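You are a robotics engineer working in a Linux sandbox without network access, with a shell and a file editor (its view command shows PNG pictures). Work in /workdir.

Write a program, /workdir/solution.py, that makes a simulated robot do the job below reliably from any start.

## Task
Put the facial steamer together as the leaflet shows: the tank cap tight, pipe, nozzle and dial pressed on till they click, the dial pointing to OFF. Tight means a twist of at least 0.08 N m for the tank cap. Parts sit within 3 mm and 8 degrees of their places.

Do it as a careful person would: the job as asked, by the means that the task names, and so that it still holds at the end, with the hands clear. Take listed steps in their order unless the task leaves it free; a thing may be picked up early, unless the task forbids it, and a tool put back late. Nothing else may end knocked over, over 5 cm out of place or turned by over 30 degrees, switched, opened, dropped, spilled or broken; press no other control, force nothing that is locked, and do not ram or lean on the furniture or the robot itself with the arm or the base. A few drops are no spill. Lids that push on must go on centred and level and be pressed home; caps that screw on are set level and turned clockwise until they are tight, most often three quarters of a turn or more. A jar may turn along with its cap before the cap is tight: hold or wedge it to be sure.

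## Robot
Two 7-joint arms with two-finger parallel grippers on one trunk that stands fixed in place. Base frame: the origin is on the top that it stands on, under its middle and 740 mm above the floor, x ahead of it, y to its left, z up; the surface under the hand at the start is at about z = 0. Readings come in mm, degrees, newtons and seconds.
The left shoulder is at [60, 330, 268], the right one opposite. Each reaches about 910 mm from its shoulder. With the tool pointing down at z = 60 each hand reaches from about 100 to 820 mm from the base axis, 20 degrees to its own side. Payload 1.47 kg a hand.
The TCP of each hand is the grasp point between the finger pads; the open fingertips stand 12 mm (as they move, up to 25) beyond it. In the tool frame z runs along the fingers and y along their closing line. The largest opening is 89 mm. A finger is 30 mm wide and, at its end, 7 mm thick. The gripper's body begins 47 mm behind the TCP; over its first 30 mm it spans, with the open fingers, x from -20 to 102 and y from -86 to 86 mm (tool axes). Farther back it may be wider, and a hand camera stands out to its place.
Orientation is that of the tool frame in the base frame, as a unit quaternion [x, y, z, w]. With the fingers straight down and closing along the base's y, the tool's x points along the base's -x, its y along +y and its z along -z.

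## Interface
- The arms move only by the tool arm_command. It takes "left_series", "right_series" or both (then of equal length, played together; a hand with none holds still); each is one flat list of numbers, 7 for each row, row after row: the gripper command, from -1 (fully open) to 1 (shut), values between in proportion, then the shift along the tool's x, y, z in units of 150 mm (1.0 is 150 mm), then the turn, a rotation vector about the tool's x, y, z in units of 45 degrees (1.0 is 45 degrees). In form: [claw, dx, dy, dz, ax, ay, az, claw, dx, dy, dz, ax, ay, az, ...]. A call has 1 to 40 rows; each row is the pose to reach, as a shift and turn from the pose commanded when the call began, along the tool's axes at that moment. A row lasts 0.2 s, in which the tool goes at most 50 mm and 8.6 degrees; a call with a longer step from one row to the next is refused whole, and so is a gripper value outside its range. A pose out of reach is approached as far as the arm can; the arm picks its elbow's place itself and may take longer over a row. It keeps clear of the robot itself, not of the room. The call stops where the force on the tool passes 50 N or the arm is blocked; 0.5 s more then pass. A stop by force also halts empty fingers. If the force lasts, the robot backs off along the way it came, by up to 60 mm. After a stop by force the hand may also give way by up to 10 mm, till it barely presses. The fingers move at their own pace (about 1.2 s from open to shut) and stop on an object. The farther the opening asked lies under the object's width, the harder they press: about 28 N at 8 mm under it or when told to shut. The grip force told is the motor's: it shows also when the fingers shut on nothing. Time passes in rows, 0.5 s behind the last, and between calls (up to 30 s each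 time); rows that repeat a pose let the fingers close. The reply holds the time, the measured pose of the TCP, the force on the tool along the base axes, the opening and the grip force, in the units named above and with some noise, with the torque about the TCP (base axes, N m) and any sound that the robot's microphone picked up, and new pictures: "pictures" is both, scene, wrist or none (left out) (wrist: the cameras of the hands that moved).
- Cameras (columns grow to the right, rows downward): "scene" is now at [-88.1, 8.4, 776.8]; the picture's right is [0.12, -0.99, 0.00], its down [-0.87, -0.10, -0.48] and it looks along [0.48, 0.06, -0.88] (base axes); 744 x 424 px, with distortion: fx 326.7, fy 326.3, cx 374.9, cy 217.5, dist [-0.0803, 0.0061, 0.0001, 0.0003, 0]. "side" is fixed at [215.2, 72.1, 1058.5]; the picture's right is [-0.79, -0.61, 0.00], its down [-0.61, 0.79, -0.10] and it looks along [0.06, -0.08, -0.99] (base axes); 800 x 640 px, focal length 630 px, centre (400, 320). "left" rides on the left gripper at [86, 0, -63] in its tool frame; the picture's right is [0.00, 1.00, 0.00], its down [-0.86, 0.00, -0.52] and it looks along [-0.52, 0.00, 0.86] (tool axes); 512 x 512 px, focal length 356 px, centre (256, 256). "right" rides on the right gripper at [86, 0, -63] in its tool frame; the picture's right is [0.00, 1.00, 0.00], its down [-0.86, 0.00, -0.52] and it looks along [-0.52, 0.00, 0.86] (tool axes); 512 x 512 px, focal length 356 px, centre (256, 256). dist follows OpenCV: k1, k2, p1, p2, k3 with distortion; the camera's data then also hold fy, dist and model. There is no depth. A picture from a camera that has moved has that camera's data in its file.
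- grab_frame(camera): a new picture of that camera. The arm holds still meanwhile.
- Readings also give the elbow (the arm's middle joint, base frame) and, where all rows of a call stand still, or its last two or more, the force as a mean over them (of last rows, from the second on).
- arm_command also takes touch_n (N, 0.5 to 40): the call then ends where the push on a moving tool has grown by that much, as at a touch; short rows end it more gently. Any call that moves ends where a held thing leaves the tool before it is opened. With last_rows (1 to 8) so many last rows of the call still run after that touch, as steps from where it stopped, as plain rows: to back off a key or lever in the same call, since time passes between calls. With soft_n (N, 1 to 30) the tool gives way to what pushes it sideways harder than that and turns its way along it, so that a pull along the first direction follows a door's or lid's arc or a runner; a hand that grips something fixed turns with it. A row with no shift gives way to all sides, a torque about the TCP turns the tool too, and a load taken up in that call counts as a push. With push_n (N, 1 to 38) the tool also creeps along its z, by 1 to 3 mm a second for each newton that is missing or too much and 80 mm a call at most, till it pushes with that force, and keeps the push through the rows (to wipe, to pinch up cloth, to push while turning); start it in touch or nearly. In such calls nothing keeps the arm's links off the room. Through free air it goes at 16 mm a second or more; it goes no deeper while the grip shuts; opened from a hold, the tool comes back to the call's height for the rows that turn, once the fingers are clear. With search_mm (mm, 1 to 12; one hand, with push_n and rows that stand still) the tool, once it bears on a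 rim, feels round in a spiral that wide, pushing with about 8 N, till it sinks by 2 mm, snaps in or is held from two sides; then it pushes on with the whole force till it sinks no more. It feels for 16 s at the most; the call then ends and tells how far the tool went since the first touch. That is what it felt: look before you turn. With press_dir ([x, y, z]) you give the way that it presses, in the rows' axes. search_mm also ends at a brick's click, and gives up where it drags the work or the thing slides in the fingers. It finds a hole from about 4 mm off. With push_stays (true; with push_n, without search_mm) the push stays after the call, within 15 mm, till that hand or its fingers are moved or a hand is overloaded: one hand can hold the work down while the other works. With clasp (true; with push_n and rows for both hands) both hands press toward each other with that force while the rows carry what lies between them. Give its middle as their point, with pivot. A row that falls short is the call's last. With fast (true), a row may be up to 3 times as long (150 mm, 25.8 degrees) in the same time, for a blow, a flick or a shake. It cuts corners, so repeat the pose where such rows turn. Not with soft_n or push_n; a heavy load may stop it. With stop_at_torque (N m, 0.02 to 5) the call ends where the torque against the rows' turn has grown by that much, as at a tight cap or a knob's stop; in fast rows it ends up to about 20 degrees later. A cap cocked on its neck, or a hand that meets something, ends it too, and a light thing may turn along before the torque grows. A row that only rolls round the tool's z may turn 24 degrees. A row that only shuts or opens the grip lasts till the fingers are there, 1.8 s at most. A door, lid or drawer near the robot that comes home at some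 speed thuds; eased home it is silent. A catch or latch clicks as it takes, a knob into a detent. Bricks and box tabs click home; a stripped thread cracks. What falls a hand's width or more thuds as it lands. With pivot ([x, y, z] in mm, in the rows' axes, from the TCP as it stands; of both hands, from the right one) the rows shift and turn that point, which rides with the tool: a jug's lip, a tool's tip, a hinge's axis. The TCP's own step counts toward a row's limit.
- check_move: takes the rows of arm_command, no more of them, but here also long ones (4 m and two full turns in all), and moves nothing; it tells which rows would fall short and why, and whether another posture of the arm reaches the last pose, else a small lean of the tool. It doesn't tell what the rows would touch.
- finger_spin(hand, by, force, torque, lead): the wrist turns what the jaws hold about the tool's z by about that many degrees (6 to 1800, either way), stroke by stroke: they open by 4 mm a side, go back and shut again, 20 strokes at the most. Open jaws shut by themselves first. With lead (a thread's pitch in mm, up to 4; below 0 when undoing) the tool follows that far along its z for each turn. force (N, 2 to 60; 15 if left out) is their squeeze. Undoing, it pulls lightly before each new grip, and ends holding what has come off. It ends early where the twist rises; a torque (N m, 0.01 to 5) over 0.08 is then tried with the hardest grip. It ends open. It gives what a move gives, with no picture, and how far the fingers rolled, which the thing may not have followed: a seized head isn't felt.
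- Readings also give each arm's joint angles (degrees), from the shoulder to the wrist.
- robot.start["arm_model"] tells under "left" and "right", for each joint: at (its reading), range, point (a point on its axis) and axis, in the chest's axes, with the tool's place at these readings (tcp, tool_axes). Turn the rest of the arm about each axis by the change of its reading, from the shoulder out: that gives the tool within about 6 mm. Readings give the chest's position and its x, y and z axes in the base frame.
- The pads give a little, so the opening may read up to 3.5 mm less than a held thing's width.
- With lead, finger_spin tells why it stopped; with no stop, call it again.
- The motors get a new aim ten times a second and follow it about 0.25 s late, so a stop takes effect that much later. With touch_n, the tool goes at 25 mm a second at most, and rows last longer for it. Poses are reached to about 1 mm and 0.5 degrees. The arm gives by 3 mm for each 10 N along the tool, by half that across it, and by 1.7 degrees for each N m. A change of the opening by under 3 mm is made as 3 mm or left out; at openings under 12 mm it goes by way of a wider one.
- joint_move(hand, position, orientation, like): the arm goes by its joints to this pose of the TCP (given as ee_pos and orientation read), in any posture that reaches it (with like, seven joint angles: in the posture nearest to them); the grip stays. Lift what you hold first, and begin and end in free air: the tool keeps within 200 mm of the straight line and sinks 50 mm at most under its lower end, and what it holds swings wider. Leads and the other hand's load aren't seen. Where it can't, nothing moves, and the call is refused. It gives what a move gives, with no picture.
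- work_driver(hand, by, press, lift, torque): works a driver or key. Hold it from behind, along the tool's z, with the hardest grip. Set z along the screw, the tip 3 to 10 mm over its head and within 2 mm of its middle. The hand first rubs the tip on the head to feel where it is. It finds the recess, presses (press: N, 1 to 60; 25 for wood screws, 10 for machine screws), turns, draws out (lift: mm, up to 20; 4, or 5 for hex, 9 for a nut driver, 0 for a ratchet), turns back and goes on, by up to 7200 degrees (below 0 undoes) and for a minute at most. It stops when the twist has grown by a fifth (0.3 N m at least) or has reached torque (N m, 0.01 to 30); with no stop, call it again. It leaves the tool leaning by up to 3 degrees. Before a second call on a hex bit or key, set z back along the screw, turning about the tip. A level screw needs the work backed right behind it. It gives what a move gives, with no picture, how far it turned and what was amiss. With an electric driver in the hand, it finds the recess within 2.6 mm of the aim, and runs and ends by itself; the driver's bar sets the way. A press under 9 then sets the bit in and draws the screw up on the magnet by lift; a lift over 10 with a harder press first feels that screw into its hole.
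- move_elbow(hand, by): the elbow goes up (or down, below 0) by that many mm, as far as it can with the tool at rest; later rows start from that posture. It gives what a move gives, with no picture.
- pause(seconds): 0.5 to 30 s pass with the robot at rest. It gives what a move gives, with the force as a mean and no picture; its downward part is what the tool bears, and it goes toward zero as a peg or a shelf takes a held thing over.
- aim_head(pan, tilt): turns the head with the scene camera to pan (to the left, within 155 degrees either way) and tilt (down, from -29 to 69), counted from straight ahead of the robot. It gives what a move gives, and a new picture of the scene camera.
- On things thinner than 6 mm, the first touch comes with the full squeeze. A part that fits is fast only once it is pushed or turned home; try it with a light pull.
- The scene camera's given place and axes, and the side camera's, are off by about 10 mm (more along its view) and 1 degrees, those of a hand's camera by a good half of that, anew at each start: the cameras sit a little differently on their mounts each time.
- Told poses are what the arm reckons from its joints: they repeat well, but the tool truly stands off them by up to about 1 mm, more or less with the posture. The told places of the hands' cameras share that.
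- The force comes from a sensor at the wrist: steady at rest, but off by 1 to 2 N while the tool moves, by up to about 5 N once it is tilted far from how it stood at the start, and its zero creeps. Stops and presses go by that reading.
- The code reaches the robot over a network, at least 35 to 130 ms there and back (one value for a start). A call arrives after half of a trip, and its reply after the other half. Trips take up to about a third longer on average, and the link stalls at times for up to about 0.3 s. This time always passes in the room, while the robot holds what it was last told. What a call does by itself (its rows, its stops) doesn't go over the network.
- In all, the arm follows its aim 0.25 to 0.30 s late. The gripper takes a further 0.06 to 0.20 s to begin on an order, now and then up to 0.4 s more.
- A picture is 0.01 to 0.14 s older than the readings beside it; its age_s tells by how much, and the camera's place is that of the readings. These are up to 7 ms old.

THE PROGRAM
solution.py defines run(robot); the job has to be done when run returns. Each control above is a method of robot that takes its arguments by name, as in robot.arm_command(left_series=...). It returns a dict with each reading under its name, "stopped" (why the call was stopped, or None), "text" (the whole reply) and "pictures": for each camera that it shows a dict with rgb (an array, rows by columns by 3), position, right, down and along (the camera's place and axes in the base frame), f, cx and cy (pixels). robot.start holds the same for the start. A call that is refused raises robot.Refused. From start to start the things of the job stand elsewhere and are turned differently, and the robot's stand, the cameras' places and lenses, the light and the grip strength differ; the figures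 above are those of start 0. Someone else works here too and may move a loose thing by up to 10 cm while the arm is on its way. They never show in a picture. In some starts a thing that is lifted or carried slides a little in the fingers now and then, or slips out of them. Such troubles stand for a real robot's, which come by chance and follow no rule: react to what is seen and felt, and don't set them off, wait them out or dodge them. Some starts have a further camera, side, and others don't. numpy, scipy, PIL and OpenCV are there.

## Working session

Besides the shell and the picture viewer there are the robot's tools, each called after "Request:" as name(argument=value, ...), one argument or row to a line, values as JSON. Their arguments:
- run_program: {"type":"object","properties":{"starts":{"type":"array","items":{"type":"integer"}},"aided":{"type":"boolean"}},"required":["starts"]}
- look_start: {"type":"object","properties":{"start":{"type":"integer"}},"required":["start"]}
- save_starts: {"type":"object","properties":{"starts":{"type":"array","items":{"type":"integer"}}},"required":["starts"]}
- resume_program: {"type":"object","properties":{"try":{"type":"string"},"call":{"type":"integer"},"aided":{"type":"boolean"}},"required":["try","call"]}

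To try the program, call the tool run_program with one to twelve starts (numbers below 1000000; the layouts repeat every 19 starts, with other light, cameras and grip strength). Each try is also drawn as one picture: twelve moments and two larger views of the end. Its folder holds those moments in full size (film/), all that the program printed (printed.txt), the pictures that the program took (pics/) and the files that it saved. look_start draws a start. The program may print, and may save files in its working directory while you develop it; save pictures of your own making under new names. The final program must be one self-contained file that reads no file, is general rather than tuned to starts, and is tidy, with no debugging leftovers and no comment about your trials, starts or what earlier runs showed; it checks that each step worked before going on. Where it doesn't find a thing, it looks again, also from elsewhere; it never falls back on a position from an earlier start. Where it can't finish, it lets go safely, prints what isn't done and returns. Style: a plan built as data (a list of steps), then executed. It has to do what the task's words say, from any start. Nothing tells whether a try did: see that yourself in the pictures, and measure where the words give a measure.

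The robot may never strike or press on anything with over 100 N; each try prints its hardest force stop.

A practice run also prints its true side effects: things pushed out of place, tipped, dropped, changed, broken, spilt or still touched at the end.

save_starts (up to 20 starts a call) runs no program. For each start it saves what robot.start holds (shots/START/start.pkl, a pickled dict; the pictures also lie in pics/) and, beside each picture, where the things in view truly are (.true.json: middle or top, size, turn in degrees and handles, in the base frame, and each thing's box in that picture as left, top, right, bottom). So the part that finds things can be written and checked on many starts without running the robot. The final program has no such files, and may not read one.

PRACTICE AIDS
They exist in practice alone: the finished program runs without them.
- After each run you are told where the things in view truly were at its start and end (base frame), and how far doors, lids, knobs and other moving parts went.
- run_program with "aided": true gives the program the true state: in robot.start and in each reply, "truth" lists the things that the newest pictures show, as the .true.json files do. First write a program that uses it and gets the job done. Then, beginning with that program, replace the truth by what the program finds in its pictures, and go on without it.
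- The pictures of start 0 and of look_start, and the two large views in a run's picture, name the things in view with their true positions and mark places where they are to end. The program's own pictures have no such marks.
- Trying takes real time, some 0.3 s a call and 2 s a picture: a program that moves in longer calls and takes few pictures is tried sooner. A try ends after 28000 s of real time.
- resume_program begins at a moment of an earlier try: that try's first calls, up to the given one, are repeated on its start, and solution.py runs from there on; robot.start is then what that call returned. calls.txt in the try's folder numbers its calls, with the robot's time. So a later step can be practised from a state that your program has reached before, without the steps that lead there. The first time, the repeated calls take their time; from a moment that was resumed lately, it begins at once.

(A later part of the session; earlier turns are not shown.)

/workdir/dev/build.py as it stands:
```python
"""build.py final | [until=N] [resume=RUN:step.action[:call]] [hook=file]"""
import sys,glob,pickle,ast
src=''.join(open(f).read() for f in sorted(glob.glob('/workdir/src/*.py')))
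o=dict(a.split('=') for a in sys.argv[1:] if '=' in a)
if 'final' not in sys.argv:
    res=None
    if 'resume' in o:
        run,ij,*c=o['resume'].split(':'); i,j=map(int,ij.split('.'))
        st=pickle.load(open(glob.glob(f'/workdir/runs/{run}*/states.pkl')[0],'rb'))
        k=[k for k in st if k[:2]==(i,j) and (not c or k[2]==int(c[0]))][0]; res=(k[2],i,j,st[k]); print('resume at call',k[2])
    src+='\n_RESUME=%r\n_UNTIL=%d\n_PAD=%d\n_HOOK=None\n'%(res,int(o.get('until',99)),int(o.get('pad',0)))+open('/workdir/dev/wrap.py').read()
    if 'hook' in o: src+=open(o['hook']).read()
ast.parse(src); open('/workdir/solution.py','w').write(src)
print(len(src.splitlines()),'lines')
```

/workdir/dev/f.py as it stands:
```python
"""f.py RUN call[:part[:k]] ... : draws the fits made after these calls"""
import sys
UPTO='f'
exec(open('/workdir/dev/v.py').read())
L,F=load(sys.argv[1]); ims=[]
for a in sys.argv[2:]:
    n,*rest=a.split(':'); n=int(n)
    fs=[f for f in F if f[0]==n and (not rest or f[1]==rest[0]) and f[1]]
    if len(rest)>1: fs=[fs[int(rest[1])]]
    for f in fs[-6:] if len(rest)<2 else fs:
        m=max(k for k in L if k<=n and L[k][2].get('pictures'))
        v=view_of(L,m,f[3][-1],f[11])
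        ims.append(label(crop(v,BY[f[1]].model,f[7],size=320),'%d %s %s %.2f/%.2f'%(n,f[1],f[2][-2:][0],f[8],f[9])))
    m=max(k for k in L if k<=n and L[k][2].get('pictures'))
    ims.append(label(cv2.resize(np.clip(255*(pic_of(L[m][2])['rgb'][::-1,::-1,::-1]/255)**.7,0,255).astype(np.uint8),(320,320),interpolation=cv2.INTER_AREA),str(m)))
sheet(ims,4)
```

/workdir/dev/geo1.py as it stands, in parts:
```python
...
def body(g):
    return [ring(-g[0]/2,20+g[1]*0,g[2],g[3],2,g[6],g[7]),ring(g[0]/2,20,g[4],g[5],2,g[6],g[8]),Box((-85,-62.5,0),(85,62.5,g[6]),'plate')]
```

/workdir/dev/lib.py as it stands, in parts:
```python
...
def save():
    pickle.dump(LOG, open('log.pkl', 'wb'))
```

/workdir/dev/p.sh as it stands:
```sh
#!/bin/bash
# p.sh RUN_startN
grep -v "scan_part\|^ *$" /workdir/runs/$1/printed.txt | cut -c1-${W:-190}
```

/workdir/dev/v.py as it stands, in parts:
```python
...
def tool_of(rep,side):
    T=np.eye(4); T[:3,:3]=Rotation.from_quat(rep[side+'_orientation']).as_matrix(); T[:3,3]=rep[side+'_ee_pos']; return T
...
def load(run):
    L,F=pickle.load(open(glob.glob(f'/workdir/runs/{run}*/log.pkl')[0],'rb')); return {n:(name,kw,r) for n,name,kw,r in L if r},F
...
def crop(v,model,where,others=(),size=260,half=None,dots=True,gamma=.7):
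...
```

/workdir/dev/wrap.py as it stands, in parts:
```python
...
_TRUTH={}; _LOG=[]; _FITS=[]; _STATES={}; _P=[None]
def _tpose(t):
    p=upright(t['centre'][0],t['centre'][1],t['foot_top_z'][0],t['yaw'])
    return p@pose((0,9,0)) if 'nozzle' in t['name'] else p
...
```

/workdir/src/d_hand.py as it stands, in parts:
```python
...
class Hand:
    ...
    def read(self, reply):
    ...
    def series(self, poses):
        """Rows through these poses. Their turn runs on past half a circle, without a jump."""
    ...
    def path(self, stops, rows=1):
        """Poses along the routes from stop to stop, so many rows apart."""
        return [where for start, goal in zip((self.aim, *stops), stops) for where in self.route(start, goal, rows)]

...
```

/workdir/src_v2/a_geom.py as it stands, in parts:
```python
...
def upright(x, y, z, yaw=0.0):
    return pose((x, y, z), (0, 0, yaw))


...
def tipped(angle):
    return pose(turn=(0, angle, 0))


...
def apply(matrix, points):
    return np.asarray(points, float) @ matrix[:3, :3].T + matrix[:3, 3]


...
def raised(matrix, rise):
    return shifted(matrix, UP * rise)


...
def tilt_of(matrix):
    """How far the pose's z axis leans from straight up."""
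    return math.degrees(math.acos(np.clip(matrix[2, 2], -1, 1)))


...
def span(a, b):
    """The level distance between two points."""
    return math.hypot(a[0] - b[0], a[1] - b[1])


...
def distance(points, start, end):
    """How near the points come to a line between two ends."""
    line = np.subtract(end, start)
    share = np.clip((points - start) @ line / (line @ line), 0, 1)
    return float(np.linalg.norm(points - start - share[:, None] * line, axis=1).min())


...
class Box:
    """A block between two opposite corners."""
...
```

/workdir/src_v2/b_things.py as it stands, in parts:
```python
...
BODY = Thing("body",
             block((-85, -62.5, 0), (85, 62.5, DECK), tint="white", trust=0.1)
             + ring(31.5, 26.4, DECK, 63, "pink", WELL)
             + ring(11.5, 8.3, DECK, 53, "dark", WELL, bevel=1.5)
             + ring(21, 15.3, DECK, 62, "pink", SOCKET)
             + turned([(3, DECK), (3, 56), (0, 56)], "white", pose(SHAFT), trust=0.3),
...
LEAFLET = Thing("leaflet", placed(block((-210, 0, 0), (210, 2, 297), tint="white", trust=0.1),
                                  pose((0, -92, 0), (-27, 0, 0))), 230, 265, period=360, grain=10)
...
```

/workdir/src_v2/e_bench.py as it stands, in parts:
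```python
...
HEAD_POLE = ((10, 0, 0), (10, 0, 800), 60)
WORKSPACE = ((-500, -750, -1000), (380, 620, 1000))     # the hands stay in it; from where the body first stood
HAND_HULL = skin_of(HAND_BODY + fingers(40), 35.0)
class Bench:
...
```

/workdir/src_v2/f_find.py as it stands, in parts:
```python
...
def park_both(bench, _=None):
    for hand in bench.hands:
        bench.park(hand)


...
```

```bash
cd /workdir && cat dev/v.py && python dev/f.py 031_start3 246:basket:0
```

```text
import sys, pickle, time, json, glob
for f in sorted(glob.glob('/workdir/src/[a-%s]_*.py'%globals().get('UPTO','z'))): exec(open(f).read())
np.set_printoptions(precision=1, suppress=True, linewidth=200)
NAMES={'steamer leaflet':LEAFLET,'steamer body':BODY,'charcoal filter':FILTER,'water tank':TANK,'tank cap':CAP,'steam pipe':PIPE,'aroma basket':BASKET,'aroma wick':WICK,'swivel nozzle':NOZZLE,'dial knob':DIAL,'left steamer tray':TRAY,'right steamer tray':TRAY}
BY={t.name:t for t in NAMES.values()}
def true_pose(t):
    p=upright(t['centre'][0],t['centre'][1],t['foot_top_z'][0],t['yaw'])
    if 'nozzle' in t['name']: p=p@pose((0,9,0))
    return p
def rgb_of(view): return np.clip(view.colours@np.linalg.inv(CHANNELS.T),0,255)
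def tool_of(rep,side):
    T=np.eye(4); T[:3,:3]=Rotation.from_quat(rep[side+'_orientation']).as_matrix(); T[:3,3]=rep[side+'_ee_pos']; return T
def own(rep,side): return placed(fingers(rep[side+'_width']),tool_of(rep,side))
def load(run):
    L,F=pickle.load(open(glob.glob(f'/workdir/runs/{run}*/log.pkl')[0],'rb')); return {n:(name,kw,r) for n,name,kw,r in L if r},F
def pic_of(rep):
    p=dict(next(iter(rep['pictures'].values()))); p['rgb']=cv2.imdecode(p['rgb'],1); return p
def view_of(L,n,cam,white=1.0):
    rep=L[n][2]; side=next(iter(rep['pictures'])); return View(pic_of(rep),cam,white,own(rep,side) if side!='scene' else ())
def crop(v,model,where,others=(),size=260,half=None,dots=True,gamma=.7):
    u=v.project(apply(where,skin_of(model,5))); c=(u.min(0)+u.max(0))/2; half=half or (u.max(0)-u.min(0)).max()*.62
    S=size/2/half; M=np.array([[-S,0,size/2+S*c[0]],[0,-S,size/2+S*c[1]]])
    im=cv2.warpAffine(np.clip(255*(rgb_of(v)[:,:,::-1]/255)**gamma,0,255).astype(np.uint8),M,(size,size),flags=cv2.INTER_CUBIC)
    if dots:
        m=Match(v,model,where,others)
        for q,h,r in zip(v.project(apply(where,m.shape.points))@M[:,:2].T+M[:,2],m.hits,m.shape.rim):
            cv2.circle(im,tuple(int(x) for x in np.round(q)),1,((0,255,0) if r else (255,255,0)) if h>.5 else ((0,0,255) if r else (255,0,255)),-1)
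    return im
def sheet(ims,cols,f='/workdir/dev/a.png'):
    ims=ims+[ims[0]*0]*(-len(ims)%cols); cv2.imwrite(f,np.vstack([np.hstack(ims[k:k+cols]) for k in range(0,len(ims),cols)]))
def label(im,t): cv2.putText(im,t,(3,12),0,.42,(0,0,0),3); cv2.putText(im,t,(3,12),0,.42,(0,255,255),1); return im
def dataset(): return pickle.load(open('/workdir/dev/set.pkl','rb'))
def view_d(d):
    p=dict(d['pic']); p['rgb']=cv2.imdecode(p['rgb'],1); return View(p,d['cam'],d['white'],placed(fingers(d['width']),d['tool']))
TN={t.name:k for k,t in NAMES.items()}
```

View /workdir/dev/a.png

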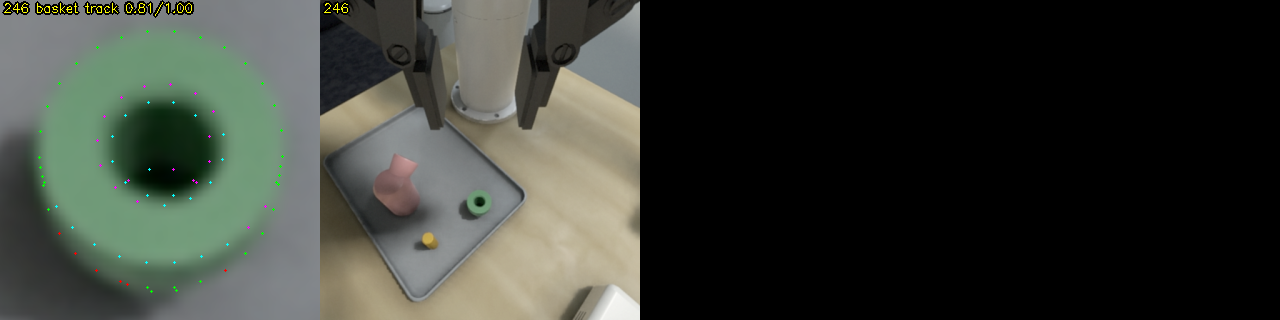

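```bash
cd /workdir && dev/p.sh 031_start17 | grep "fit body\|== step" | awk '/fit body/{ if ($0 ~ /scan_body/ || $0 ~ / 0\.[0-4]/) print; next} {print}' | cut -c1-150 | sed -n 12,60p | grep -v "see_body 0.[6-9]" | head -30; W=215 dev/p.sh 031_start17 | awk '/== step 10.0/,0' | grep -v "fit \|mark" | head -75
```

```text
      fit body calibrate>shot_of_body>scan_body 0.13/0.96 e-138 at[235.6  84.5 -13.3] moved[ 0.7  0.8 -1.3] err[ 31.6   6.5 -13.3] 7.3
      fit body calibrate>shot_of_body>scan_body 0.12/0.96 e-159 at[231.   58.8  13.3] moved[-0.9 -0.9  1.3] err[ 27.  -19.2  13.3] 0.7
      fit body calibrate>shot_of_body>scan_body 0.33/0.91 e-35 at[226.4  71.5   7.8] moved[-2.6  2.7 -4.2] err[22.4 -6.5  7.8] 10.0
      fit body calibrate>shot_of_body>scan_body 0.10/0.95 e-162 at[233.1  80.5 -13.2] moved[ 1.2 -0.2 -1.2] err[ 29.1   2.5 -13.2] 4.3
      fit body calibrate>shot_of_body>scan_body 0.12/0.88 e-148 at[240.5  60.1  10.4] moved[-0.4  0.3 -1.6] err[ 36.5 -17.9  10.4] 9.5
      fit body calibrate>shot_of_body>scan_body 0.75/1.00 e108 at[206.2  87.4  -6. ] moved[ 4.2 -2.4  6. ] err[ 2.2  9.4 -6. ] -0.5
      fit body calibrate>shot_of_body>scan_body 0.75/1.00 e108 at[206.2  87.4  -5.9] moved[-4.7  6.6 -5.9] err[ 2.2  9.4 -5.9] -0.5
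      fit body calibrate>shot_of_body>scan_body 0.79/1.00 e121 at[207.3  87.3  -6. ] moved[-12.7  15.5 -18. ] err[ 3.3  9.3 -6. ] -0.4
      fit body calibrate>shot_of_body>scan_body 0.83/1.00 e202 at[211.6  75.2  -2.6] moved[-7.7 -0.1  9.4] err[ 7.6 -2.8 -2.6] -0.1
      fit body calibrate>shot_of_body>scan_body 0.83/1.00 e203 at[211.6  75.2  -2.6] moved[ 4.3 -0.1 -2.6] err[ 7.6 -2.8 -2.6] -0.2
      fit body calibrate>shot_of_body>scan_body 0.59/1.00 e88 at[207.3  77.7  -2.7] moved[ 12.    5.5 -14.7] err[ 3.3 -0.3 -2.7] -6.3
      fit body calibrate>shot_of_body>scan_body 0.85/1.00 e214 at[197.6  82.1  -3. ] moved[1.1 1.  9. ] err[-6.4  4.1 -3. ] 0.0
      fit body calibrate>shot_of_body>scan_body 0.38/1.00 e17 at[205.6  83.6   3.7] moved[-3.   2.5 -8.3] err[1.6 5.6 3.7] 1.1
      fit body calibrate>shot_of_body>scan_body 0.36/1.00 e-12 at[189.9  73.7  -9.5] moved[2.3 1.6 2.5] err[-14.1  -4.3  -9.5] 7.7
      fit body calibrate>shot_of_body>scan_body 0.78/0.82 e197 at[207.5  84.1  -2.2] moved[ 0.9  2.  -2.2] err[ 3.5  6.1 -2.2] -0.1
      fit body calibrate>shot_of_body>scan_body 0.50/0.84 e44 at[208.7  89.4  -7.4] moved[-0.9 -4.7  4.6] err[ 4.7 11.4 -7.4] 0.2
      fit body calibrate>shot_of_body>scan_body 0.30/0.76 e-48 at[210.2  72.8   7.6] moved[ 0.6  2.6 -4.4] err[ 6.2 -5.2  7.6] 5.1
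      fit body calibrate>shot_of_body>scan_body 0.84/0.92 e273 at[207.6  84.2  -3.2] moved[ 3.1 -3.   8.8] err[ 3.6  6.2 -3.2] -0.1
      fit body calibrate>shot_of_body>scan_body 0.40/0.91 e16 at[208.8  81.4   0.4] moved[-4.7  3.2  0.4] err[4.8 3.4 0.4] 1.9
      fit body calibrate>shot_of_body>scan_body 0.19/0.91 e-123 at[193.6  77.  -10.9] moved[-2.  -1.1  1.1] err[-10.4  -1.  -10.9] 7.5
      fit body calibrate>shot_of_body>scan_body 0.83/1.00 e128 at[197.3  73.   -1.6] moved[-0.7 -1.6 -1.6] err[-6.7 -5.  -1.6] -0.5
      fit body calibrate>shot_of_body>scan_body 0.84/1.00 e129 at[197.3  72.9  -1.7] moved[-0.7 10.4 10.3] err[-6.7 -5.1 -1.7] -0.5
      fit body calibrate>shot_of_body>scan_body 0.56/1.00 e38 at[181.6  85.6  -1.4] moved[-1.4  5.  10.6] err[-22.4   7.6  -1.4] -24.8
      fit body calibrate>shot_of_body>scan_body 0.86/1.00 e250 at[197.7  82.5  -1.4] moved[-2.6  0.6 -1.4] err[-6.3  4.5 -1.4] -0.6
      fit body calibrate>shot_of_body>scan_body 0.56/1.00 e98 at[194.1  86.1  -3.9] moved[ 2.8 -4.9  8.1] err[-9.9  8.1 -3.9] -4.0
      fit body calibrate>shot_of_body>scan_body 0.38/1.00 e13 at[207.1  72.7  10.3] moved[-2.2 -0.2 -1.7] err[ 3.1 -5.3 10.3] 6.3
      fit body calibrate>shot_of_body>scan_body 0.87/1.00 e219 at[207.8  72.1  -1.2] moved[ 1.   1.6 -1.2] err[ 3.8 -5.9 -1.2] -0.5
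      fit body calibrate>shot_of_body>scan_body 0.87/1.00 e218 at[207.8  72.1  -1.3] moved[-11.    1.6  10.7] err[ 3.8 -5.9 -1.3] -0.5
      fit body calibrate>shot_of_body>scan_body 0.87/1.00 e219 at[207.7  72.1  -1.2] moved[ 13.   -1.4 -13.2] err[ 3.7 -5.9 -1.2] -0.5
      fit body calibrate>shot_of_body>scan_body 0.81/0.90 e283 at[198.2  73.8  -1.2] moved[-0.6 -1.4 -1.2] err[-5.8 -4.2 -1.2] -0.6
== step 10.0 set_on dial (call 366, cpu 82)
      truth [295.0, 247.0, 13.0] -150.0 0 [4.0, 21.0]
   PICK dial left polar [-17.2 244.8  35.3 -65.4   0.   46.   -0. ] stretch 167 leeway 36 tilt 0->0 purchase 9 cpu 83
369 t654 l set_on>take>pick>come_over>fly>rise>move [234.3  39.7 260.7] yaw31 j7 -76 F[ 0.  -0.2  0. ] T[0.03, 0.03, -0.03] w36.9  
370 t658 l set_on>take>pick>come_over>fly>move [293.9 256.8 260.4] yaw-263 j7 -70 F[ 0.  -0.3  0. ] T[0.07, 0.07, 0.0] w36.9  
371 LOOK l set_on>take>pick>come_over>look [294.  256.7 260.5]
372 t668 l set_on>take>pick>come_over>lower>feel [293.8 257.3  68.1] yaw-263 j7 -96 F[-0.2 -0.1  0.1] T[0.05, 0.06, 0.02] w36.9  
373 LOOK l set_on>take>pick>come_over>look [293.8 257.2  68.2]
374 t670 l set_on>take>pick>lower>move [294.8 257.5  68.3] yaw-263 j7 -96 F[-0.3 -0.1  0. ] T[0.05, 0.05, 0.04] w36.9  
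375 t672 l set_on>take>pick>lower>feel [294.7 257.9  35. ] yaw-263 j7 -100 F[-0.1 -0.1  0.1] T[0.04, 0.07, 0.01] w36.9  
376 t673 l set_on>take>pick>set_opening [294.7 257.9  35. ] yaw-263 j7 -100 F[-0.1 -0.1  0.1] T[0.04, 0.07, 0.01] w24.0  
377 t675 l set_on>take>pick>feel [294.5 257.   50.1] yaw-263 j7 -98 F[-0.1  0.1 -0.2] T[0.01, 0.06, 0.0] w24.0  
379 t677 l set_on>bring>fly>rise>move [293.6 256.8 263.9] yaw-263 j7 -70 F[-0.2  0.  -0.2] T[0.0, 0.05, 0.02] w24.0  
380 t680 l set_on>bring>fly>move [156.6  80.6 263.6] yaw-202 j7 89 F[-0.2  0.1 -0.2] T[0.03, 0.02, -0.01] w24.0  
381 LOOK l set_on>bring>look [156.8  80.7 263.5]
382 t688 l set_on>bring>lower>feel [156.9  81.6  97.5] yaw-202 j7 125 F[-0.1 -0.1 -0.1] T[0.05, 0.03, 0.01] w24.0  
383 LOOK l set_on>bring>look [157.   81.6  97.7]
      held dial before err[ 0.4 -0.4 -0.3] -0.6 after err[ 0.4 -0.4 -0.3] 0.0 
384 t690 l set_on>bring>move [157.3  80.4  93.7] yaw-202 j7 127 F[-0.1 -0.1 -0.2] T[0.04, 0.03, 0.0] w24.0  
385 t693 l set_on>insert>feel [157.2  80.1  85. ] yaw-202 j7 131 F[-1.5  1.6  2. ] T[0.09, 0.07, 0.01] w24.0  ["stopped in row 8 (left hand): the force on the tool changed by as much as was asked; the commanded pose
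386 t695 l set_on>insert>push [157.   80.2  84.8] yaw-202 j7 131 F[-0.1  2.2  6. ] T[0.09, 0.01, 0.01] w24.0 {'push_n': 6} 
387 t696 l set_on>insert>move [156.6  82.6  88.5] yaw-202 j7 128 F[ 0.  -0.1 -0.1] T[0.04, 0.06, 0.01] w24.0  
388 t698 l set_on>insert>feel [156.8  81.6  84. ] yaw-202 j7 131 F[ 0.1 -0.7 -0.2] T[0.02, 0.04, -0.01] w24.0  ["stopped in row 6 (left hand): the force on the tool changed by as much as was asked; the commanded pos
389 t700 l set_on>insert>push [156.6  81.   77.1] yaw-202 j7 136 F[0.1 0.  3.4] T[0.01, -0.04, 0.02] w24.0 {'push_n': 6} 
390 t702 l set_on>insert>push [156.2  81.3  77. ] yaw-202 j7 136 F[ 0.8 -0.3  7.9] T[0.0, -0.08, 0.0] w24.0 {'push_n': 8.0} 
391 t704 l set_on>leave>let_go>set_opening [156.3  81.4  77.1] yaw-202 j7 136 F[-0.1 -0.1  0.1] T[0.04, 0.04, 0.0] w32.7  
392 t705 l set_on>leave>move [156.3  81.9 110.5] yaw-202 j7 120 F[-0.2  0.  -0.1] T[0.03, 0.02, 0.0] w32.7  
== step 10.1 check_aim dial (call 392, cpu 84)
      truth [167.0, 77.0, 55.0] -89.0 0 [46.0, 63.0]
394 t707 l check_aim>see_aim>overlook>fly>rise>move [156.3  82.1 261.5] yaw-201 j7 89 F[-0.1  0.1 -0.1] T[0.02, 0.03, -0.01] w69.9  
395 t709 l check_aim>see_aim>overlook>fly>move [225.2  70.  262.6] yaw-187 j7 66 F[-0.1 -0.1 -0.3] T[0.0, 0.02, -0.02] w69.9  
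396 LOOK l check_aim>see_aim>overlook>look [225.1  69.9 262.9]
== step 10.2 press_home dial (call 396, cpu 84)
      truth [167.0, 77.0, 55.0] -89.0 0 [46.0, 63.0]
397 LOOK l press_home>look [225.1  69.9 262.8]
399 t714 l press_home>fly>move [163.1  79.5 259.6] yaw-209 j7 75 F[-0.1 -0.2  0. ] T[0.05, 0.04, 0.0] w0.0  
400 t716 l press_home>set_opening [163.2  79.5 259.6] yaw-209 j7 74 F[-0.1 -0.2  0. ] T[0.04, 0.03, 0.0] w0.0  
401 t717 l press_home>lower>move [162.1  79.7 259.5] yaw-209 j7 75 F[ 0.1 -0.2  0.1] T[0.04, 0.06, 0.0] w0.0  
402 t724 l press_home>lower>feel [163.3  79.7 101.5] yaw-209 j7 112 F[-0.1  0.1  0.3] T[0.03, 0.05, 0.0] w0.0  
403 t726 l press_home>feel [163.3  78.9  91.6] yaw-209 j7 116 F[-0.3  0.   0.5] T[0.04, 0.02, 0.01] w0.0  ["stopped in row 10 (left hand): the force on the tool changed by as much as was asked; the commanded pose no
404 t728 l press_home>push [163.4  79.1  91.5] yaw-209 j7 116 F[-0.3  1.2  6. ] T[0.06, 0.01, 0.02] w0.0 {'push_n': 6} 
405 t730 l press_home>push [163.1  79.3  91.2] yaw-209 j7 117 F[ 2.3  1.4 13.3] T[0.07, -0.09, 0.02] w0.0 {'push_n': 13} 
406 t732 l press_home>push [162.7  79.7  90.9] yaw-209 j7 118 F[ 3.   1.  19.4] T[0.02, -0.14, 0.02] w0.0 {'push_n': 20} 
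407 t735 l press_home>push [163.2  79.9  90.1] yaw-210 j7 120 F[ 2.5  0.2 24.8] T[-0.01, -0.15, 0.01] w0.0 {'push_n': 26} ['heard: snap']
408 t736 l press_home>move [163.2  79.9  90.1] yaw-210 j7 120 F[ 2.5 -0.4 25.1] T[0.01, -0.15, 0.02] w0.0  
409 t736 l press_home>move [163.2  79.9  90.1] yaw-210 j7 120 F[ 2.5 -0.3 25.1] T[-0.01, -0.14, 0.01] w0.0  
410 t737 l press_home>move [163.2  79.9  90.1] yaw-210 j7 120 F[ 2.4 -0.3 25.1] T[0.0, -0.15, 0.03] w0.0  
!! TROUBLE the left hand fell short
Trying to click the dial on: the left hand fell short.
411 t738 l back_off>rise>move [163.2  79.9  90.1] yaw-210 j7 120 F[ 2.4 -0.3 25.1] T[-0.01, -0.15, 0.01] w0.0  
412 t739 l back_off>rise>move [163.2  79.9  90.1] yaw-210 j7 120 F[ 2.4 -0.3 25.1] T[0.0, -0.14, 0.02] w0.0  
413 t740 l back_off>rise>move [163.2  79.9  90.1] yaw-210 j7 120 F[ 2.4 -0.4 25.1] T[0.0, -0.14, 0.02] w0.0  
!! TROUBLE the left hand fell short
Trying to back off: the left hand fell short.
414 t741 l back_off>rise>move [163.2  79.9  90.1] yaw-210 j7 120 F[ 2.4 -0.3 25.1] T[0.0, -0.14, 0.02] w0.0  
415 t742 l back_off>rise>move [163.2  79.9  90.1] yaw-210 j7 120 F[ 2.4 -0.4 25.1] T[0.0, -0.14, 0.03] w0.0  
416 t742 l back_off>rise>move [163.2  79.9  90.1] yaw-210 j7 120 F[ 2.5 -0.4 25.1] T[-0.01, -0.14, 0.02] w0.0  
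!! TROUBLE the left hand fell short
Trying to back off: the left hand fell short.
== step 10.0 set_on dial (call 416, cpu 85)
      truth [167.0, 77.0, 54.0] -90.0 0 [45.0, 62.0]
== step 10.1 check_aim dial (call 416, cpu 85)
      truth [167.0, 77.0, 54.0] -90.0 0 [45.0, 62.0]
   check look>cheapest>in_reach>can_reach>reaches left hand would fall short: row 1, 2, 3 (row 1: the arm would meet the robot's body; short by 85.0 mm and 0.0 degrees; another pos
   check look>cheapest>in_reach>can_reach>reaches left hand would fall short: row 1, 2, 3, 4 (row 1: the arm would meet the robot's body; short by 85.0 mm and 0.0 degrees; another 
   check look>cheapest>in_reach>can_reach>reaches left hand would fall short: row 1, 2, 3 (row 1: the arm would meet the robot's body; short by 85.0 mm and 0.0 degrees; another pos
   check look>cheapest>in_reach>can_reach>reaches left hand would fall short: row 1, 2, 3 (row 1: the arm would meet the robot's body; short by 85.0 mm and 0.0 degrees; another pos
   check look>cheapest>in_reach>can_reach>reaches left hand would fall short: row 1, 2, 3, 4 (row 1: the arm would meet the robot's body; short by 85.0 mm and 0.0 degrees; another 
   check look>cheapest>in_reach>can_reach>reaches left hand would fall short: row 1, 2, 3 (row 1: the arm would meet the robot's body; short by 85.0 mm and 0.0 degrees; another pos
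   check look>cheapest>in_reach>can_reach>reaches left hand would fall short: row 1, 2, 3, 4, 5, 6 (row 1: the arm would meet the robot's body; short by 85.0 mm and 0.0 degrees; an
   check look>cheapest>in_reach>can_reach>reaches left hand would fall short: row 1, 2, 3, 4, 5 (row 1: the arm would meet the robot's body; short by 85.0 mm and 0.0 degrees; anoth
   check look>cheapest>in_reach>can_reach>reaches left hand would fall short: row 1, 2, 3, 4, 5, 6, 7 (row 1: the arm would meet the robot's body; short by 85.0 mm and 0.0 degrees;
   check look>cheapest>in_reach>can_reach>reaches left hand would fall short: row 1, 2, 3, 4 (row 1: the arm would meet the robot's body; short by 85.0 mm and 0.0 degrees; another 
   check look>cheapest>in_reach>can_reach>reaches left hand would fall short: row 1, 2, 3 (row 1: the arm would meet the robot's body; short by 85.0 mm and 0.0 degrees; another pos
   check look>cheapest>in_reach>can_reach>reaches left hand would fall short: row 1, 2, 3, 4, 5, 6, 7 (row 1: the arm would meet the robot's body; short by 85.0 mm and 0.0 degrees;
```

```bash
cd /workdir && cat > /tmp/q.py <<'EOF'
exec(open('/workdir/dev/v.py').read())
L,F=load('031_start17')
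for n in (380,382,390,399,402,403,404,405,406,407,408):
    r=L[n][2]; T=tool_of(r,'left')
    print(n,T[:3,3],'z',T[:3,2].round(2).tolist(),'tilt %.0f'%(180-tilt_of(T)),'wrist',apply(T,(0,0,-247)),'elbow',r['left_elbow'],r['left_joint angles'])
print(L[408][2]['text']); print([ (k,v) for k,v in L[408][1].items()])
n=min(k for k in L if k>416 and L[k][0]=='check_move'); print(L[n][2]['text'])
EOF
python /tmp/q.py; W=330 dev/p.sh 031_start17 | awk '/== step 10.0/,/== step 10.1/' | grep "check " | head -8; cat dev/st.py
```

```text
380 [156.6  80.6 263.6] z [0.67, -0.26, -0.69] tilt 46 wrist [ -9.8 145.7 434.2] elbow [58.1, 565.1, 449.9] [91.8, -62.2, 10.8, 167.3, -38.6, 67.2, 89.1]
382 [156.9  81.6  97.5] z [0.67, -0.26, -0.69] tilt 46 wrist [ -9.1 146.6 268.4] elbow [5.0, 452.9, 534.1] [74.7, -35.9, 23.6, 179.5, -60.2, 35.8, 124.8]
390 [156.2  81.3  77. ] z [0.67, -0.27, -0.69] tilt 47 wrist [ -9.9 149.1 246.7] elbow [-2.1, 413.9, 547.1] [68.0, -28.9, 29.3, 178.2, -70.0, 32.8, 136.1]
399 [163.1  79.5 259.6] z [0.54, -0.31, -0.78] tilt 38 wrist [ 29.5 155.1 453.1] elbow [62.0, 577.0, 433.0] [90.9, -66.4, 1.9, 168.0, -35.9, 63.6, 74.6]
402 [163.3  79.7 101.5] z [0.54, -0.3, -0.79] tilt 38 wrist [ 30.1 154.7 295.5] elbow [87.0, 490.9, 517.2] [94.5, -43.0, -15.7, 180.9, -75.2, 41.0, 111.6]
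403 [163.3  78.9  91.6] z [0.54, -0.3, -0.79] tilt 38 wrist [ 30.1 153.9 285.6] elbow [83.1, 472.9, 528.0] [93.5, -38.7, -15.5, 180.3, -79.3, 38.4, 116.0]
404 [163.4  79.1  91.5] z [0.54, -0.31, -0.78] tilt 38 wrist [ 29.8 154.7 285. ] elbow [82.0, 473.2, 528.2] [93.2, -38.7, -15.3, 180.4, -79.5, 38.3, 116.3]
405 [163.1  79.3  91.2] z [0.55, -0.31, -0.78] tilt 39 wrist [ 28.4 155.3 283.8] elbow [81.0, 472.0, 529.1] [93.2, -38.6, -14.8, 180.5, -79.9, 38.4, 117.2]
406 [162.7  79.7  90.9] z [0.55, -0.31, -0.78] tilt 39 wrist [ 27.6 157.3 282.6] elbow [81.0, 473.0, 528.2] [93.0, -38.8, -14.5, 180.9, -80.4, 38.2, 117.8]
407 [163.2  79.9  90.1] z [0.55, -0.32, -0.77] tilt 39 wrist [ 28.1 159.  281.1] elbow [106.0, 475.9, 523.0] [100.1, -40.2, -22.5, 180.8, -84.2, 42.8, 119.5]
408 [163.2  79.9  90.1] z [0.55, -0.32, -0.77] tilt 39 wrist [ 28.1 159.  281.1] elbow [106.0, 475.9, 523.0] [100.1, -40.2, -22.5, 180.8, -84.2, 42.8, 119.5]
t: 735.6
left_ee_pos: [163.2, 79.9, 90.1]
left_orientation: [0.911, -0.238, 0.324, 0.091]
left_force: [2.5, -0.4, 25.1]
left_ft_torque: [0.01, -0.15, 0.02]
left_width: 0.0
left_finger_force: 22.0
left_joint angles: [100.1, -40.2, -22.5, 180.8, -84.2, 42.8, 119.5]
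left_elbow: [106.0, 475.9, 523.0]
left hand out of reach, approached as far as the arm can: row 1 (row 1: the arm would meet the robot's body; short by 33.0 mm and 1.0 degrees)
right_ee_pos: [378.9, -346.4, 293.9]
right_orientation: [1.0, -0.025, 0.001, -0.001]
right_force: [-0.9, -1.2, -0.7]
right_ft_torque: [0.19, -0.15, 0.02]
right_width: 39.9
right_finger_force: 0.1
right_joint angles: [0.1, -31.5, -2.4, 135.0, -1.2, 76.4, 1.2]
right_elbow: [-48.1, -332.0, 544.9]
left joints allow a turn about the tool's z of: [180.0, -50.0]
chest position: [0.2, 0.0, 268.2]
chest axes: [[1.0, 0.0, 0.0001], [0.0, 1.0, 0.0001], [-0.0001, -0.0001, 1.0]]
head pan, tilt: [5.5, 55.0]
[('left_series', [1.0, 0.15539480764729688, 0.023982244687708393, -0.15238877719933927, -0.013360347376092077, 0.024024180959296378, -0.007799265106340556, 1.0, 0.15539480764729707, 0.023982244687708393, -0.15238877719933921, -0.013360347376091755, 0.024024180959296634, -0.007799265106340878])]
left hand would fall short: row 1, 2, 3 (row 1: the arm would meet the robot's body; short by 85.0 mm and 0.0 degrees; another posture of the arm reaches the last pose)
# offline bench from a saved state
exec(open('/workdir/dev/v.py').read())
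def unplain(v,b):
    k,x=v
    return {'thing':lambda:BY[x],'hand':lambda:b.hands[x=='right'],'array':lambda:np.array(x),'dict':lambda:{unplain(p,b):unplain(q,b) for p,q in x},'list':lambda:[unplain(p,b) for p in x],'set':lambda:{unplain(p,b) for p in x},'raw':lambda:x,'box':lambda:Box(*x),'load':lambda:Load(*[unplain(p,b) for p in x])}[k]()
def bench_at(run,i,j,call=None):
    st=pickle.load(open(glob.glob(f'/workdir/runs/{run}*/states.pkl')[0],'rb'))
    k=[k for k in st if isinstance(k,tuple) and k[:2]==(i,j) and (call is None or k[2]==call)][0]
    b=Bench.__new__(Bench); b.hands=[Hand.__new__(Hand),Hand.__new__(Hand)]
    for o,d in zip((b,*b.hands),st[k]):
        for kk,v in d.items(): setattr(o,kk,unplain(v,b))
    return b
def why(ap,tool):
    h=ap.hand; w,s=h.wrist_angle(tool),h.stretch(tool)
    if abs(w)>WRIST_LIMIT: return 'wrist'
    if not 100<s<640: return 's%.0f'%s
    r=ap.relief.room(apply(tool,ap.skin))
    if not r: return 'room'
    l=ap.bench.leeway(tool)
    if l<=0: return 'l%.0f'%l
    return '%.0f/%.0f'%(ap.cost(tool),r)
```

```bash
cd /workdir && python - <<'EOF'
from PIL import Image
im=Image.open('runs/031_start17/film.png'); print(im.size)
import glob; print(sorted(glob.glob('runs/031_start17/film/*')))
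w,h=im.size; im.crop((0,int(h*0.6),w,h)).save('dev/b.png')
EOF
```

```text
(1280, 1000)
['runs/031_start17/film/00_0s.png', 'runs/031_start17/film/01_30s.png', 'runs/031_start17/film/02_61s.png', 'runs/031_start17/film/03_104s.png', 'runs/031_start17/film/04_138s.png', 'runs/031_start17/film/05_201s.png', 'runs/031_start17/film/06_250s.png', 'runs/031_start17/film/07_351s.png', 'runs/031_start17/film/08_436s.png', 'runs/031_start17/film/09_602s.png', 'runs/031_start17/film/10_704s.png', 'runs/031_start17/film/11_785s.png']
```

View /workdir/dev/b.png

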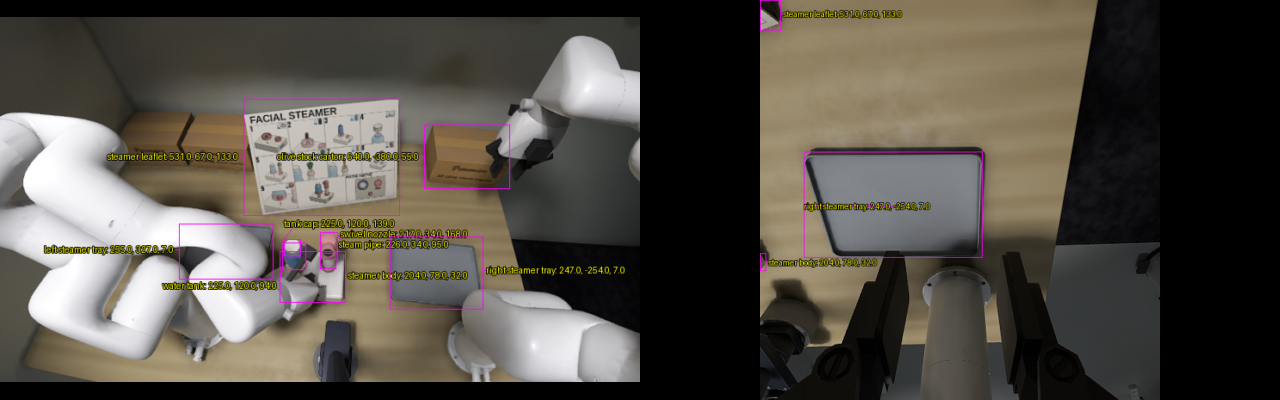

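```bash
cd /workdir && cat > solution.py <<'EOF'
import numpy as np
from scipy.spatial.transform import Rotation as R
def run(robot):
    s=robot.start
    def frame(s): return R.from_quat(s['left_orientation']).as_matrix()
    def rows(s,d,w,n=1):
        M=frame(s); return [float(v) for k in range(1,n+1) for v in [1,*(M.T@np.array(d)*k/n/150),*(M.T@np.array(w)*k/n/45)]]
    def chk(s,tag):
        for name,d,w in (('up5',(0,0,5),(0,0,0)),('up30',(0,0,30),(0,0,0)),('up+away',(0,-10,15),(0,0,0)),('up+x',(10,0,15),(0,0,0)),('up+tiltx',(0,0,10),(4,0,0)),('up+tilty',(0,0,10),(0,4,0)),('back',(-11,6,15),(0,0,0)),('roll+',(0,0,10),(0,0,8)),('roll-',(0,0,10),(0,0,-8)),('down',(0,0,-5),(0,0,0))):
            print(tag,name,robot.check_move(left_series=rows(s,d,w))['text'][:150])
    chk(s,'A')
    for by in (-20,20):
        try:
            s=robot.move_elbow(hand='left',by=by); print(by,[l for l in s['text'].splitlines() if not l.startswith(('right','chest','head'))])
            print(robot.check_move(left_series=rows(s,(0,0,30),(0,0,0)))['text'][:150])
        except robot.Refused as e: print('refused',e)
EOF
```

```text
(no output)
```

Request:
resume_program(
  try="031_start17",
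  call=408,
  aided=true,
)

```text
start 17: the program ran to its end; ended at 739 s after 14 calls; force stops 0; side effects: steamer dial is still touched; picture: runs/032_start17/film.png
truly, at the start (base frame, mm): steamer body middle [266.0, 65.0, 32.0], turned -86.0 degrees; charcoal filter middle [295.0, 307.0, 19.0], turned -90.0 degrees; water tank middle [285.0, 372.0, 53.0], turned -90.0 degrees; aroma basket middle [220.0, -168.0, 18.0], turned -92.0 degrees; aroma wick middle [290.0, -175.0, 23.0], turned -92.0 degrees; tank cap middle [225.0, 242.0, 13.0], turned -90.0 degrees; steam pipe middle [279.0, -330.0, 54.0], turned -92.0 degrees; swivel nozzle middle [274.0, -248.0, 41.0], turned -72.0 degrees; dial knob middle [295.0, 247.0, 13.0], turned -150.0 degrees; steamer leaflet middle [531.0, 67.0, 133.0], turned -76.0 degrees; right steamer tray middle [247.0, -254.0, 7.0], turned -92.0 degrees; left steamer tray middle [255.0, 327.0, 7.0], turned -90.0 degrees; olive stock carton middle [640.0, -380.0, 55.0], turned -92.0 degrees
truly, at the end (base frame, mm): steamer body middle [204.0, 78.0, 32.0], turned -89.0 degrees; charcoal filter middle [225.0, 120.0, 60.0], turned -92.0 degrees; water tank middle [225.0, 120.0, 94.0], turned -107.0 degrees; aroma basket middle [226.0, 34.0, 141.0], turned -75.0 degrees; aroma wick middle [227.0, 34.0, 149.0], turned -61.0 degrees; tank cap middle [225.0, 120.0, 139.0], turned -47.0 degrees; steam pipe middle [227.0, 34.0, 95.0], turned -31.0 degrees; swivel nozzle middle [217.0, 34.0, 168.0], turned -89.0 degrees; dial knob middle [167.0, 77.0, 54.0], turned -89.0 degrees; left steamer tray middle [255.0, 327.0, 7.0], turned -90.0 degrees; right steamer tray middle [247.0, -254.0, 7.0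], turned -92.0 degrees; olive stock carton middle [640.0, -380.0, 55.0], turned -92.0 degrees; steamer leaflet middle [531.0, 67.0, 133.0], turned -76.0 degrees
A up5 left hand would fall short: row 1 (row 1: the arm would meet the robot's body; short by 4.0 mm and 0.0 degrees; another posture of the arm reaches the
A up30 left hand would fall short: row 1 (row 1: the arm would meet the robot's body; short by 30.0 mm and 0.0 degrees; another posture of the arm reaches th
A up+away every row is in reach
A up+x left hand would fall short: row 1 (row 1: the arm would meet the robot's body; short by 18.0 mm and 0.0 degrees; another posture of the arm reaches th
A up+tiltx every row is in reach
A up+tilty left hand would fall short: row 1 (row 1: the arm would meet the robot's body; short by 10.0 mm and 4.0 degrees; another posture of the arm reaches th
A back left hand would fall short: row 1 (row 1: the arm would meet the robot's body; short by 20.0 mm and 0.0 degrees; another posture of the arm reaches th
A roll+ every row is in reach
A roll- left hand would fall short: row 1 (row 1: joint 4 at its end (1 is at the shoulder); short by 10.0 mm and 8.0 degrees; another posture of the arm reac
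A down every row is in reach
-20 ['t: 737.6', 'left_ee_pos: [163.2, 80.1, 89.9]', 'left_orientation: [0.911, -0.238, 0.324, 0.091]', 'left_force: [2.4, -0.3, 25.2]', 'left_ft_torque: [0.0, -0.13, 0.02]', 'left_width: 0.0', 'left_finger_force: 21.4', 'left_joint angles: [100.1, -40.2, -22.5, 180.8, -84.2, 42.8, 119.5]', 'left_elbow: [106.0, 476.0, 523.1]']
left hand would fall short: row 1 (row 1: the arm would meet the robot's body; short by 30.0 mm and 0.0 degrees; another posture of the arm reaches th
20 ['t: 738.7', 'left_ee_pos: [163.2, 80.1, 89.9]', 'left_orientation: [0.911, -0.238, 0.324, 0.091]', 'left_force: [2.3, -0.3, 25.2]', 'left_ft_torque: [0.0, -0.15, 0.02]', 'left_width: 0.0', 'left_finger_force: 21.6', 'left_joint angles: [100.1, -40.2, -22.5, 180.8, -84.2, 42.8, 119.5]', 'left_elbow: [106.0, 476.0, 523.1]']
left hand would fall short: row 1 (row 1: the arm would meet the robot's body; short by 30.0 mm and 0.0 degrees; another posture of the arm reaches th
```

```bash
cd /workdir && W=250 dev/p.sh 031_start15 | awk '/== step 10.0/,0' | grep -v "fit \|mark" | grep "PICK\|TROUB\|check \|== step\|bring\|put_down>feel" | cut -c1-200 | head -40; grep -B3 -A3 "stopped in row.*passed\|over 50\|50 N" runs/031_start7/printed.txt runs/031_start9/printed.txt | cut -c1-250 | head -30
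```

```text
== step 10.0 set_on dial (call 390, cpu 88)
   PICK dial left polar [-18.9 247.6  36.  115.7  -0.  -22.   -0. ] stretch 148 leeway 114 tilt 0->0 purchase 9 cpu 89
!! TROUBLE the hand cannot set the dial on its seat
413 t720 l back_off>put_down>feel [254.9 327.5  36.2] yaw-172 j7 8 F[ 0.  -0.4  0.8] T[0.05, -0.01, -0.01] w24.0  ["stopped in row 16 (left hand): the force on the tool changed by as much as was asked
== step 10.0 set_on dial (call 431, cpu 92)
   PICK dial left polar [ -0.8 194.   35.9   8.5   0.  -22.    0. ] stretch 217 leeway 114 tilt 0->0 purchase 9 cpu 93
443 t780 l set_on>bring>fly>rise>move [253.5 326.7 260.8] yaw-172 j7 12 F[ 0.  -0.1 -0.1] T[0.0, 0.01, 0.0] w24.0  
444 t784 l set_on>bring>fly>move [244.3 143.3 260.2] yaw33 j7 -79 F[-0.1 -0.3  0.1] T[0.03, 0.0, 0.01] w24.0  
445 t786 l set_on>bring>fly>move [199.   80.2 259.8] yaw-21 j7 -116 F[ 0.3 -0.1 -0.2] T[0.02, 0.04, 0.01] w24.0  
446 LOOK l set_on>bring>look [199.1  80.2 259.8]
447 t795 l set_on>bring>lower>feel [198.2  80.3 100.1] yaw-21 j7 -102 F[ 0.2  0.1 -0.1] T[-0.02, 0.04, -0.01] w24.0  
448 LOOK l set_on>bring>look [198.5  80.6  99.6]
449 t797 l set_on>bring>move [199.4  82.1  94.3] yaw-21 j7 -101 F[ 0.2 -0.2 -0.2] T[0.03, 0.02, 0.02] w24.0  
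450 t798 l set_on>bring>move [199.3  81.9  94.6] yaw-21 j7 -101 F[-0.1 -0.4 -0.2] T[0.05, -0.02, 0.03] w24.0  
451 t799 l set_on>bring>move [199.4  80.9  95.6] yaw-21 j7 -101 F[ 0.3 -0.1 -0.2] T[0.01, 0.04, 0.01] w24.0  
== step 10.1 check_aim dial (call 456, cpu 94)
== step 10.2 press_home dial (call 462, cpu 95)
== step 11.0 check_aim dial (call 474, cpu 96)
== step 12.0 park_both body (call 479, cpu 96)
TROUBLES [(402, 'the hand cannot set the dial on its seat')]
runs/031_start7/printed.txt-412 t721 l press_home>feel [224.4  68.4  91.8] yaw-37 j7 -118 F[0.2 0.3 0.8] T[0.05, 0.01, 0.01] w0.0  ["stopped in row 10 (left hand): the force on the tool changed by as much as was asked; the commanded pose now lies on 
runs/031_start7/printed.txt-413 t723 l press_home>push [223.9  67.9  91.7] yaw-37 j7 -118 F[-0.9  1.5  6.7] T[0.13, 0.09, 0.01] w0.0 {'push_n': 6} 
runs/031_start7/printed.txt-414 t725 l press_home>push [223.5  68.2  91.5] yaw-37 j7 -118 F[-0.3  0.7 12.8] T[0.04, 0.02, 0.02] w0.0 {'push_n': 13} 
runs/031_start7/printed.txt:415 t727 l press_home>push [222.7  70.   90.6] yaw-37 j7 -117 F[-3.   4.1 19.4] T[0.12, 0.07, 0.01] w0.0 {'push_n': 20} ['heard: snap', 'stops so far: 1, the hardest at 52 N', 'stopped in row 7 (left hand): the force on th
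runs/031_start7/printed.txt-416 t728 l press_home>move [223.1  68.2 119.4] yaw-37 j7 -122 F[ 0.1 -0.4 -0.4] T[0.02, 0.0, 0.01] w0.0  ['stops so far: 1, the hardest at 52 N']
runs/031_start7/printed.txt-417 t729 l press_home>move [222.2  70.3 111.4] yaw-37 j7 -122 F[ 0.3 -0.6  0.1] T[0.08, 0.06, 0.03] w0.0  ['stops so far: 1, the hardest at 52 N']
runs/031_start7/printed.txt-== step 11.0 check_aim dial (call 417, cpu 82)
--
runs/031_start9/printed.txt-389 t616 r press_home>push [ 271.7 -226.7  227. ] yaw-187 j7 60 F[ 0.2 -0.5 11.7] T[0.09, 0.23, 0.01] w0.0 {'push_n': 13} 
runs/031_start9/printed.txt-390 t618 r press_home>push [ 271.3 -227.4  225.9] yaw-187 j7 61 F[ 0.  -0.8 19.8] T[0.12, 0.3, 0.0] w0.0 {'push_n': 20} 
runs/031_start9/printed.txt-391 t620 r press_home>push [ 271.8 -227.2  225.3] yaw-187 j7 61 F[-0.3 -0.6 25.6] T[0.13, 0.39, 0.0] w0.0 {'push_n': 26} 
runs/031_start9/printed.txt:392 t622 r press_home>push [ 270.2 -227.2  221.9] yaw-187 j7 61 F[ 0.2 -0.3  0.8] T[0.13, 0.1, 0.0] w0.0 {'push_n': 32} ['heard: snap', 'stops so far: 1, the hardest at 50 N', 'stopped in row 3 (right hand): the force on t
runs/031_start9/printed.txt:393 t623 r press_home>move [ 272.7 -225.7  242.1] yaw-187 j7 61 F[ 0.5 -0.6 -0.2] T[0.1, 0.07, 0.0] w0.0  ['stops so far: 1, the hardest at 50 N']
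runs/031_start9/printed.txt-== step 10.0 set_on dial (call 393, cpu 67)
runs/031_start9/printed.txt-      truth [245.0, -3.0, 13.0] -150.0 0 [4.0, 21.0]
runs/031_start9/printed.txt-   PICK dial right polar [ 60.7 377.9  36.   36.5   0.  -22.    0. ] stretch 384 leeway 100 tilt 0->0 purchase 9 cpu 68
runs/031_start9/printed.txt:396 t624 r set_on>take>pick>come_over>fly>rise>move [ 273.5 -225.9  260.3] yaw-187 j7 60 F[ 0.4 -0.7 -0.2] T[0.1, 0.06, 0.0] w36.9  ['stops so far: 1, the hardest at 50 N']
runs/031_start9/printed.txt:397 t629 r set_on>take>pick>come_over>fly>move [244.6  -0.6 259.9] yaw-83 j7 -25 F[ 0.1 -0.6 -0.1] T[0.08, 0.03, -0.01] w36.9  ['stops so far: 1, the hardest at 50 N']
runs/031_start9/printed.txt-398 LOOK r set_on>take>pick>come_over>look [244.8  -0.7 259.8]
runs/031_start9/printed.txt-      fit dial track_round>track>fit_part 0.93/1.00 e28 at[245.8  -3.2   4. ] moved[0.6 0.1 0. ] err[ 0.8 -0.2  0. ] -0.2
runs/031_start9/printed.txt-      mark dial yaw -150.3 true -150.0
runs/031_start9/printed.txt:399 t631 r set_on>take>pick>come_over>lower>move [246.4  -0.3 259.6] yaw-83 j7 -25 F[ 0.2 -0.6 -0.1] T[0.08, 0.03, -0.01] w36.9  ['stops so far: 1, the hardest at 50 N']
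runs/031_start9/printed.txt:400 t639 r set_on>take>pick>come_over>lower>feel [246.2  -0.8  67.9] yaw-83 j7 -32 F[ 0.1 -0.4 -0.2] T[0.05, 0.03, -0.01] w36.9  ['stops so far: 1, the hardest at 50 N']
runs/031_start9/printed.txt-401 LOOK r set_on>take>pick>come_over>look [246.1  -0.7  68.1]
runs/031_start9/printed.txt-      fit dial track_round>track>fit_part 0.87/1.00 e45 at[245.1  -2.7   4. ] moved[-0.6  0.4  0. ] err[0.1 0.3 0. ] -0.3
runs/031_start9/printed.txt-      mark dial yaw -151.0 true -150.0
runs/031_start9/printed.txt:402 t641 r set_on>take>pick>lower>move [245.4   0.7  68. ] yaw-83 j7 -32 F[ 0.1 -0.6 -0.1] T[0.08, 0.02, -0.01] w36.9  ['stops so far: 1, the hardest at 50 N']
runs/031_start9/printed.txt:403 t643 r set_on>take>pick>lower>feel [245.4   0.   36.4] yaw-83 j7 -34 F[-0.1 -0.7 -0.2] T[0.09, 0.0, 0.0] w36.9  ['stops so far: 1, the hardest at 50 N']
runs/031_start9/printed.txt:404 t645 r set_on>take>pick>set_opening [245.4   0.   36.5] yaw-83 j7 -34 F[-0.  -0.8 -0. ] T[0.1, 0.0, 0.0] w23.9  ['stops so far: 1, the hardest at 50 N']
runs/031_start9/printed.txt:405 t646 r set_on>take>pick>feel [245.3   0.3  50.8] yaw-83 j7 -33 F[ 0.1 -0.4 -0.4] T[0.05, 0.02, -0.01] w23.9  ['stops so far: 1, the hardest at 50 N']
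```

```bash
cd /workdir && cat > dev/h_pole.py <<'EOF'

def _quick(p):
    b=Bench(p); b.body=_tpose(_TRUTH[BODY]); b.workspace=Box(*b.body[:3,3]+WORKSPACE)
    t=_TRUTH[LEAFLET]; b.leaflet=upright(*t['centre'][:2],0,t['yaw']); park_both(b)
    b.trays=[upright(*t['centre'][:2],0,t['yaw']) for t in p.start['truth'] if 'tray' in t['name']]
    for h in b.hands: h.calibrated=span(b.body[:,3],h.base)<510
    return b
def _HOOK(p):
    b=_quick(p); out=[]; h=b.hand=b.hands[0]
    out.append(str([j['range'] for j in p.start['arm_model']['left']['joints']] if 'joints' in p.start['arm_model']['left'] else p.start['arm_model']['left'])[:600])
    for yaw,lean,y,z in ((0,0,0,90),(0,0,0,200),(0,0,0,290),(0,-15,0,90),(0,-15,70,90),(90,0,0,90),(-90,0,0,90),(-90,0,0,290),(0,-30,0,90),(-150,30,0,90),(-150,30,0,260)):
        for x in range(260,20,-10):
            g=upright(x,y,z,yaw)@tipped(180+lean)
            r=p.r.check_move(**h.series(h.path([raised(g,290-z),g],4)))['text']
            if 'short' in r: break
        pts=apply(g,HAND_HULL)
        out.append('yaw%d lean%d y%d z%d: x=%d d=%.0f %s'%(yaw,lean,y,z,x,distance(pts,*HEAD_POLE[:2]),r[r.find('(row'):][:60]))
    for o in out: print('OUT',o)
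EOF
python dev/build.py hook=dev/h_pole.py
```

```text
2156 lines
```

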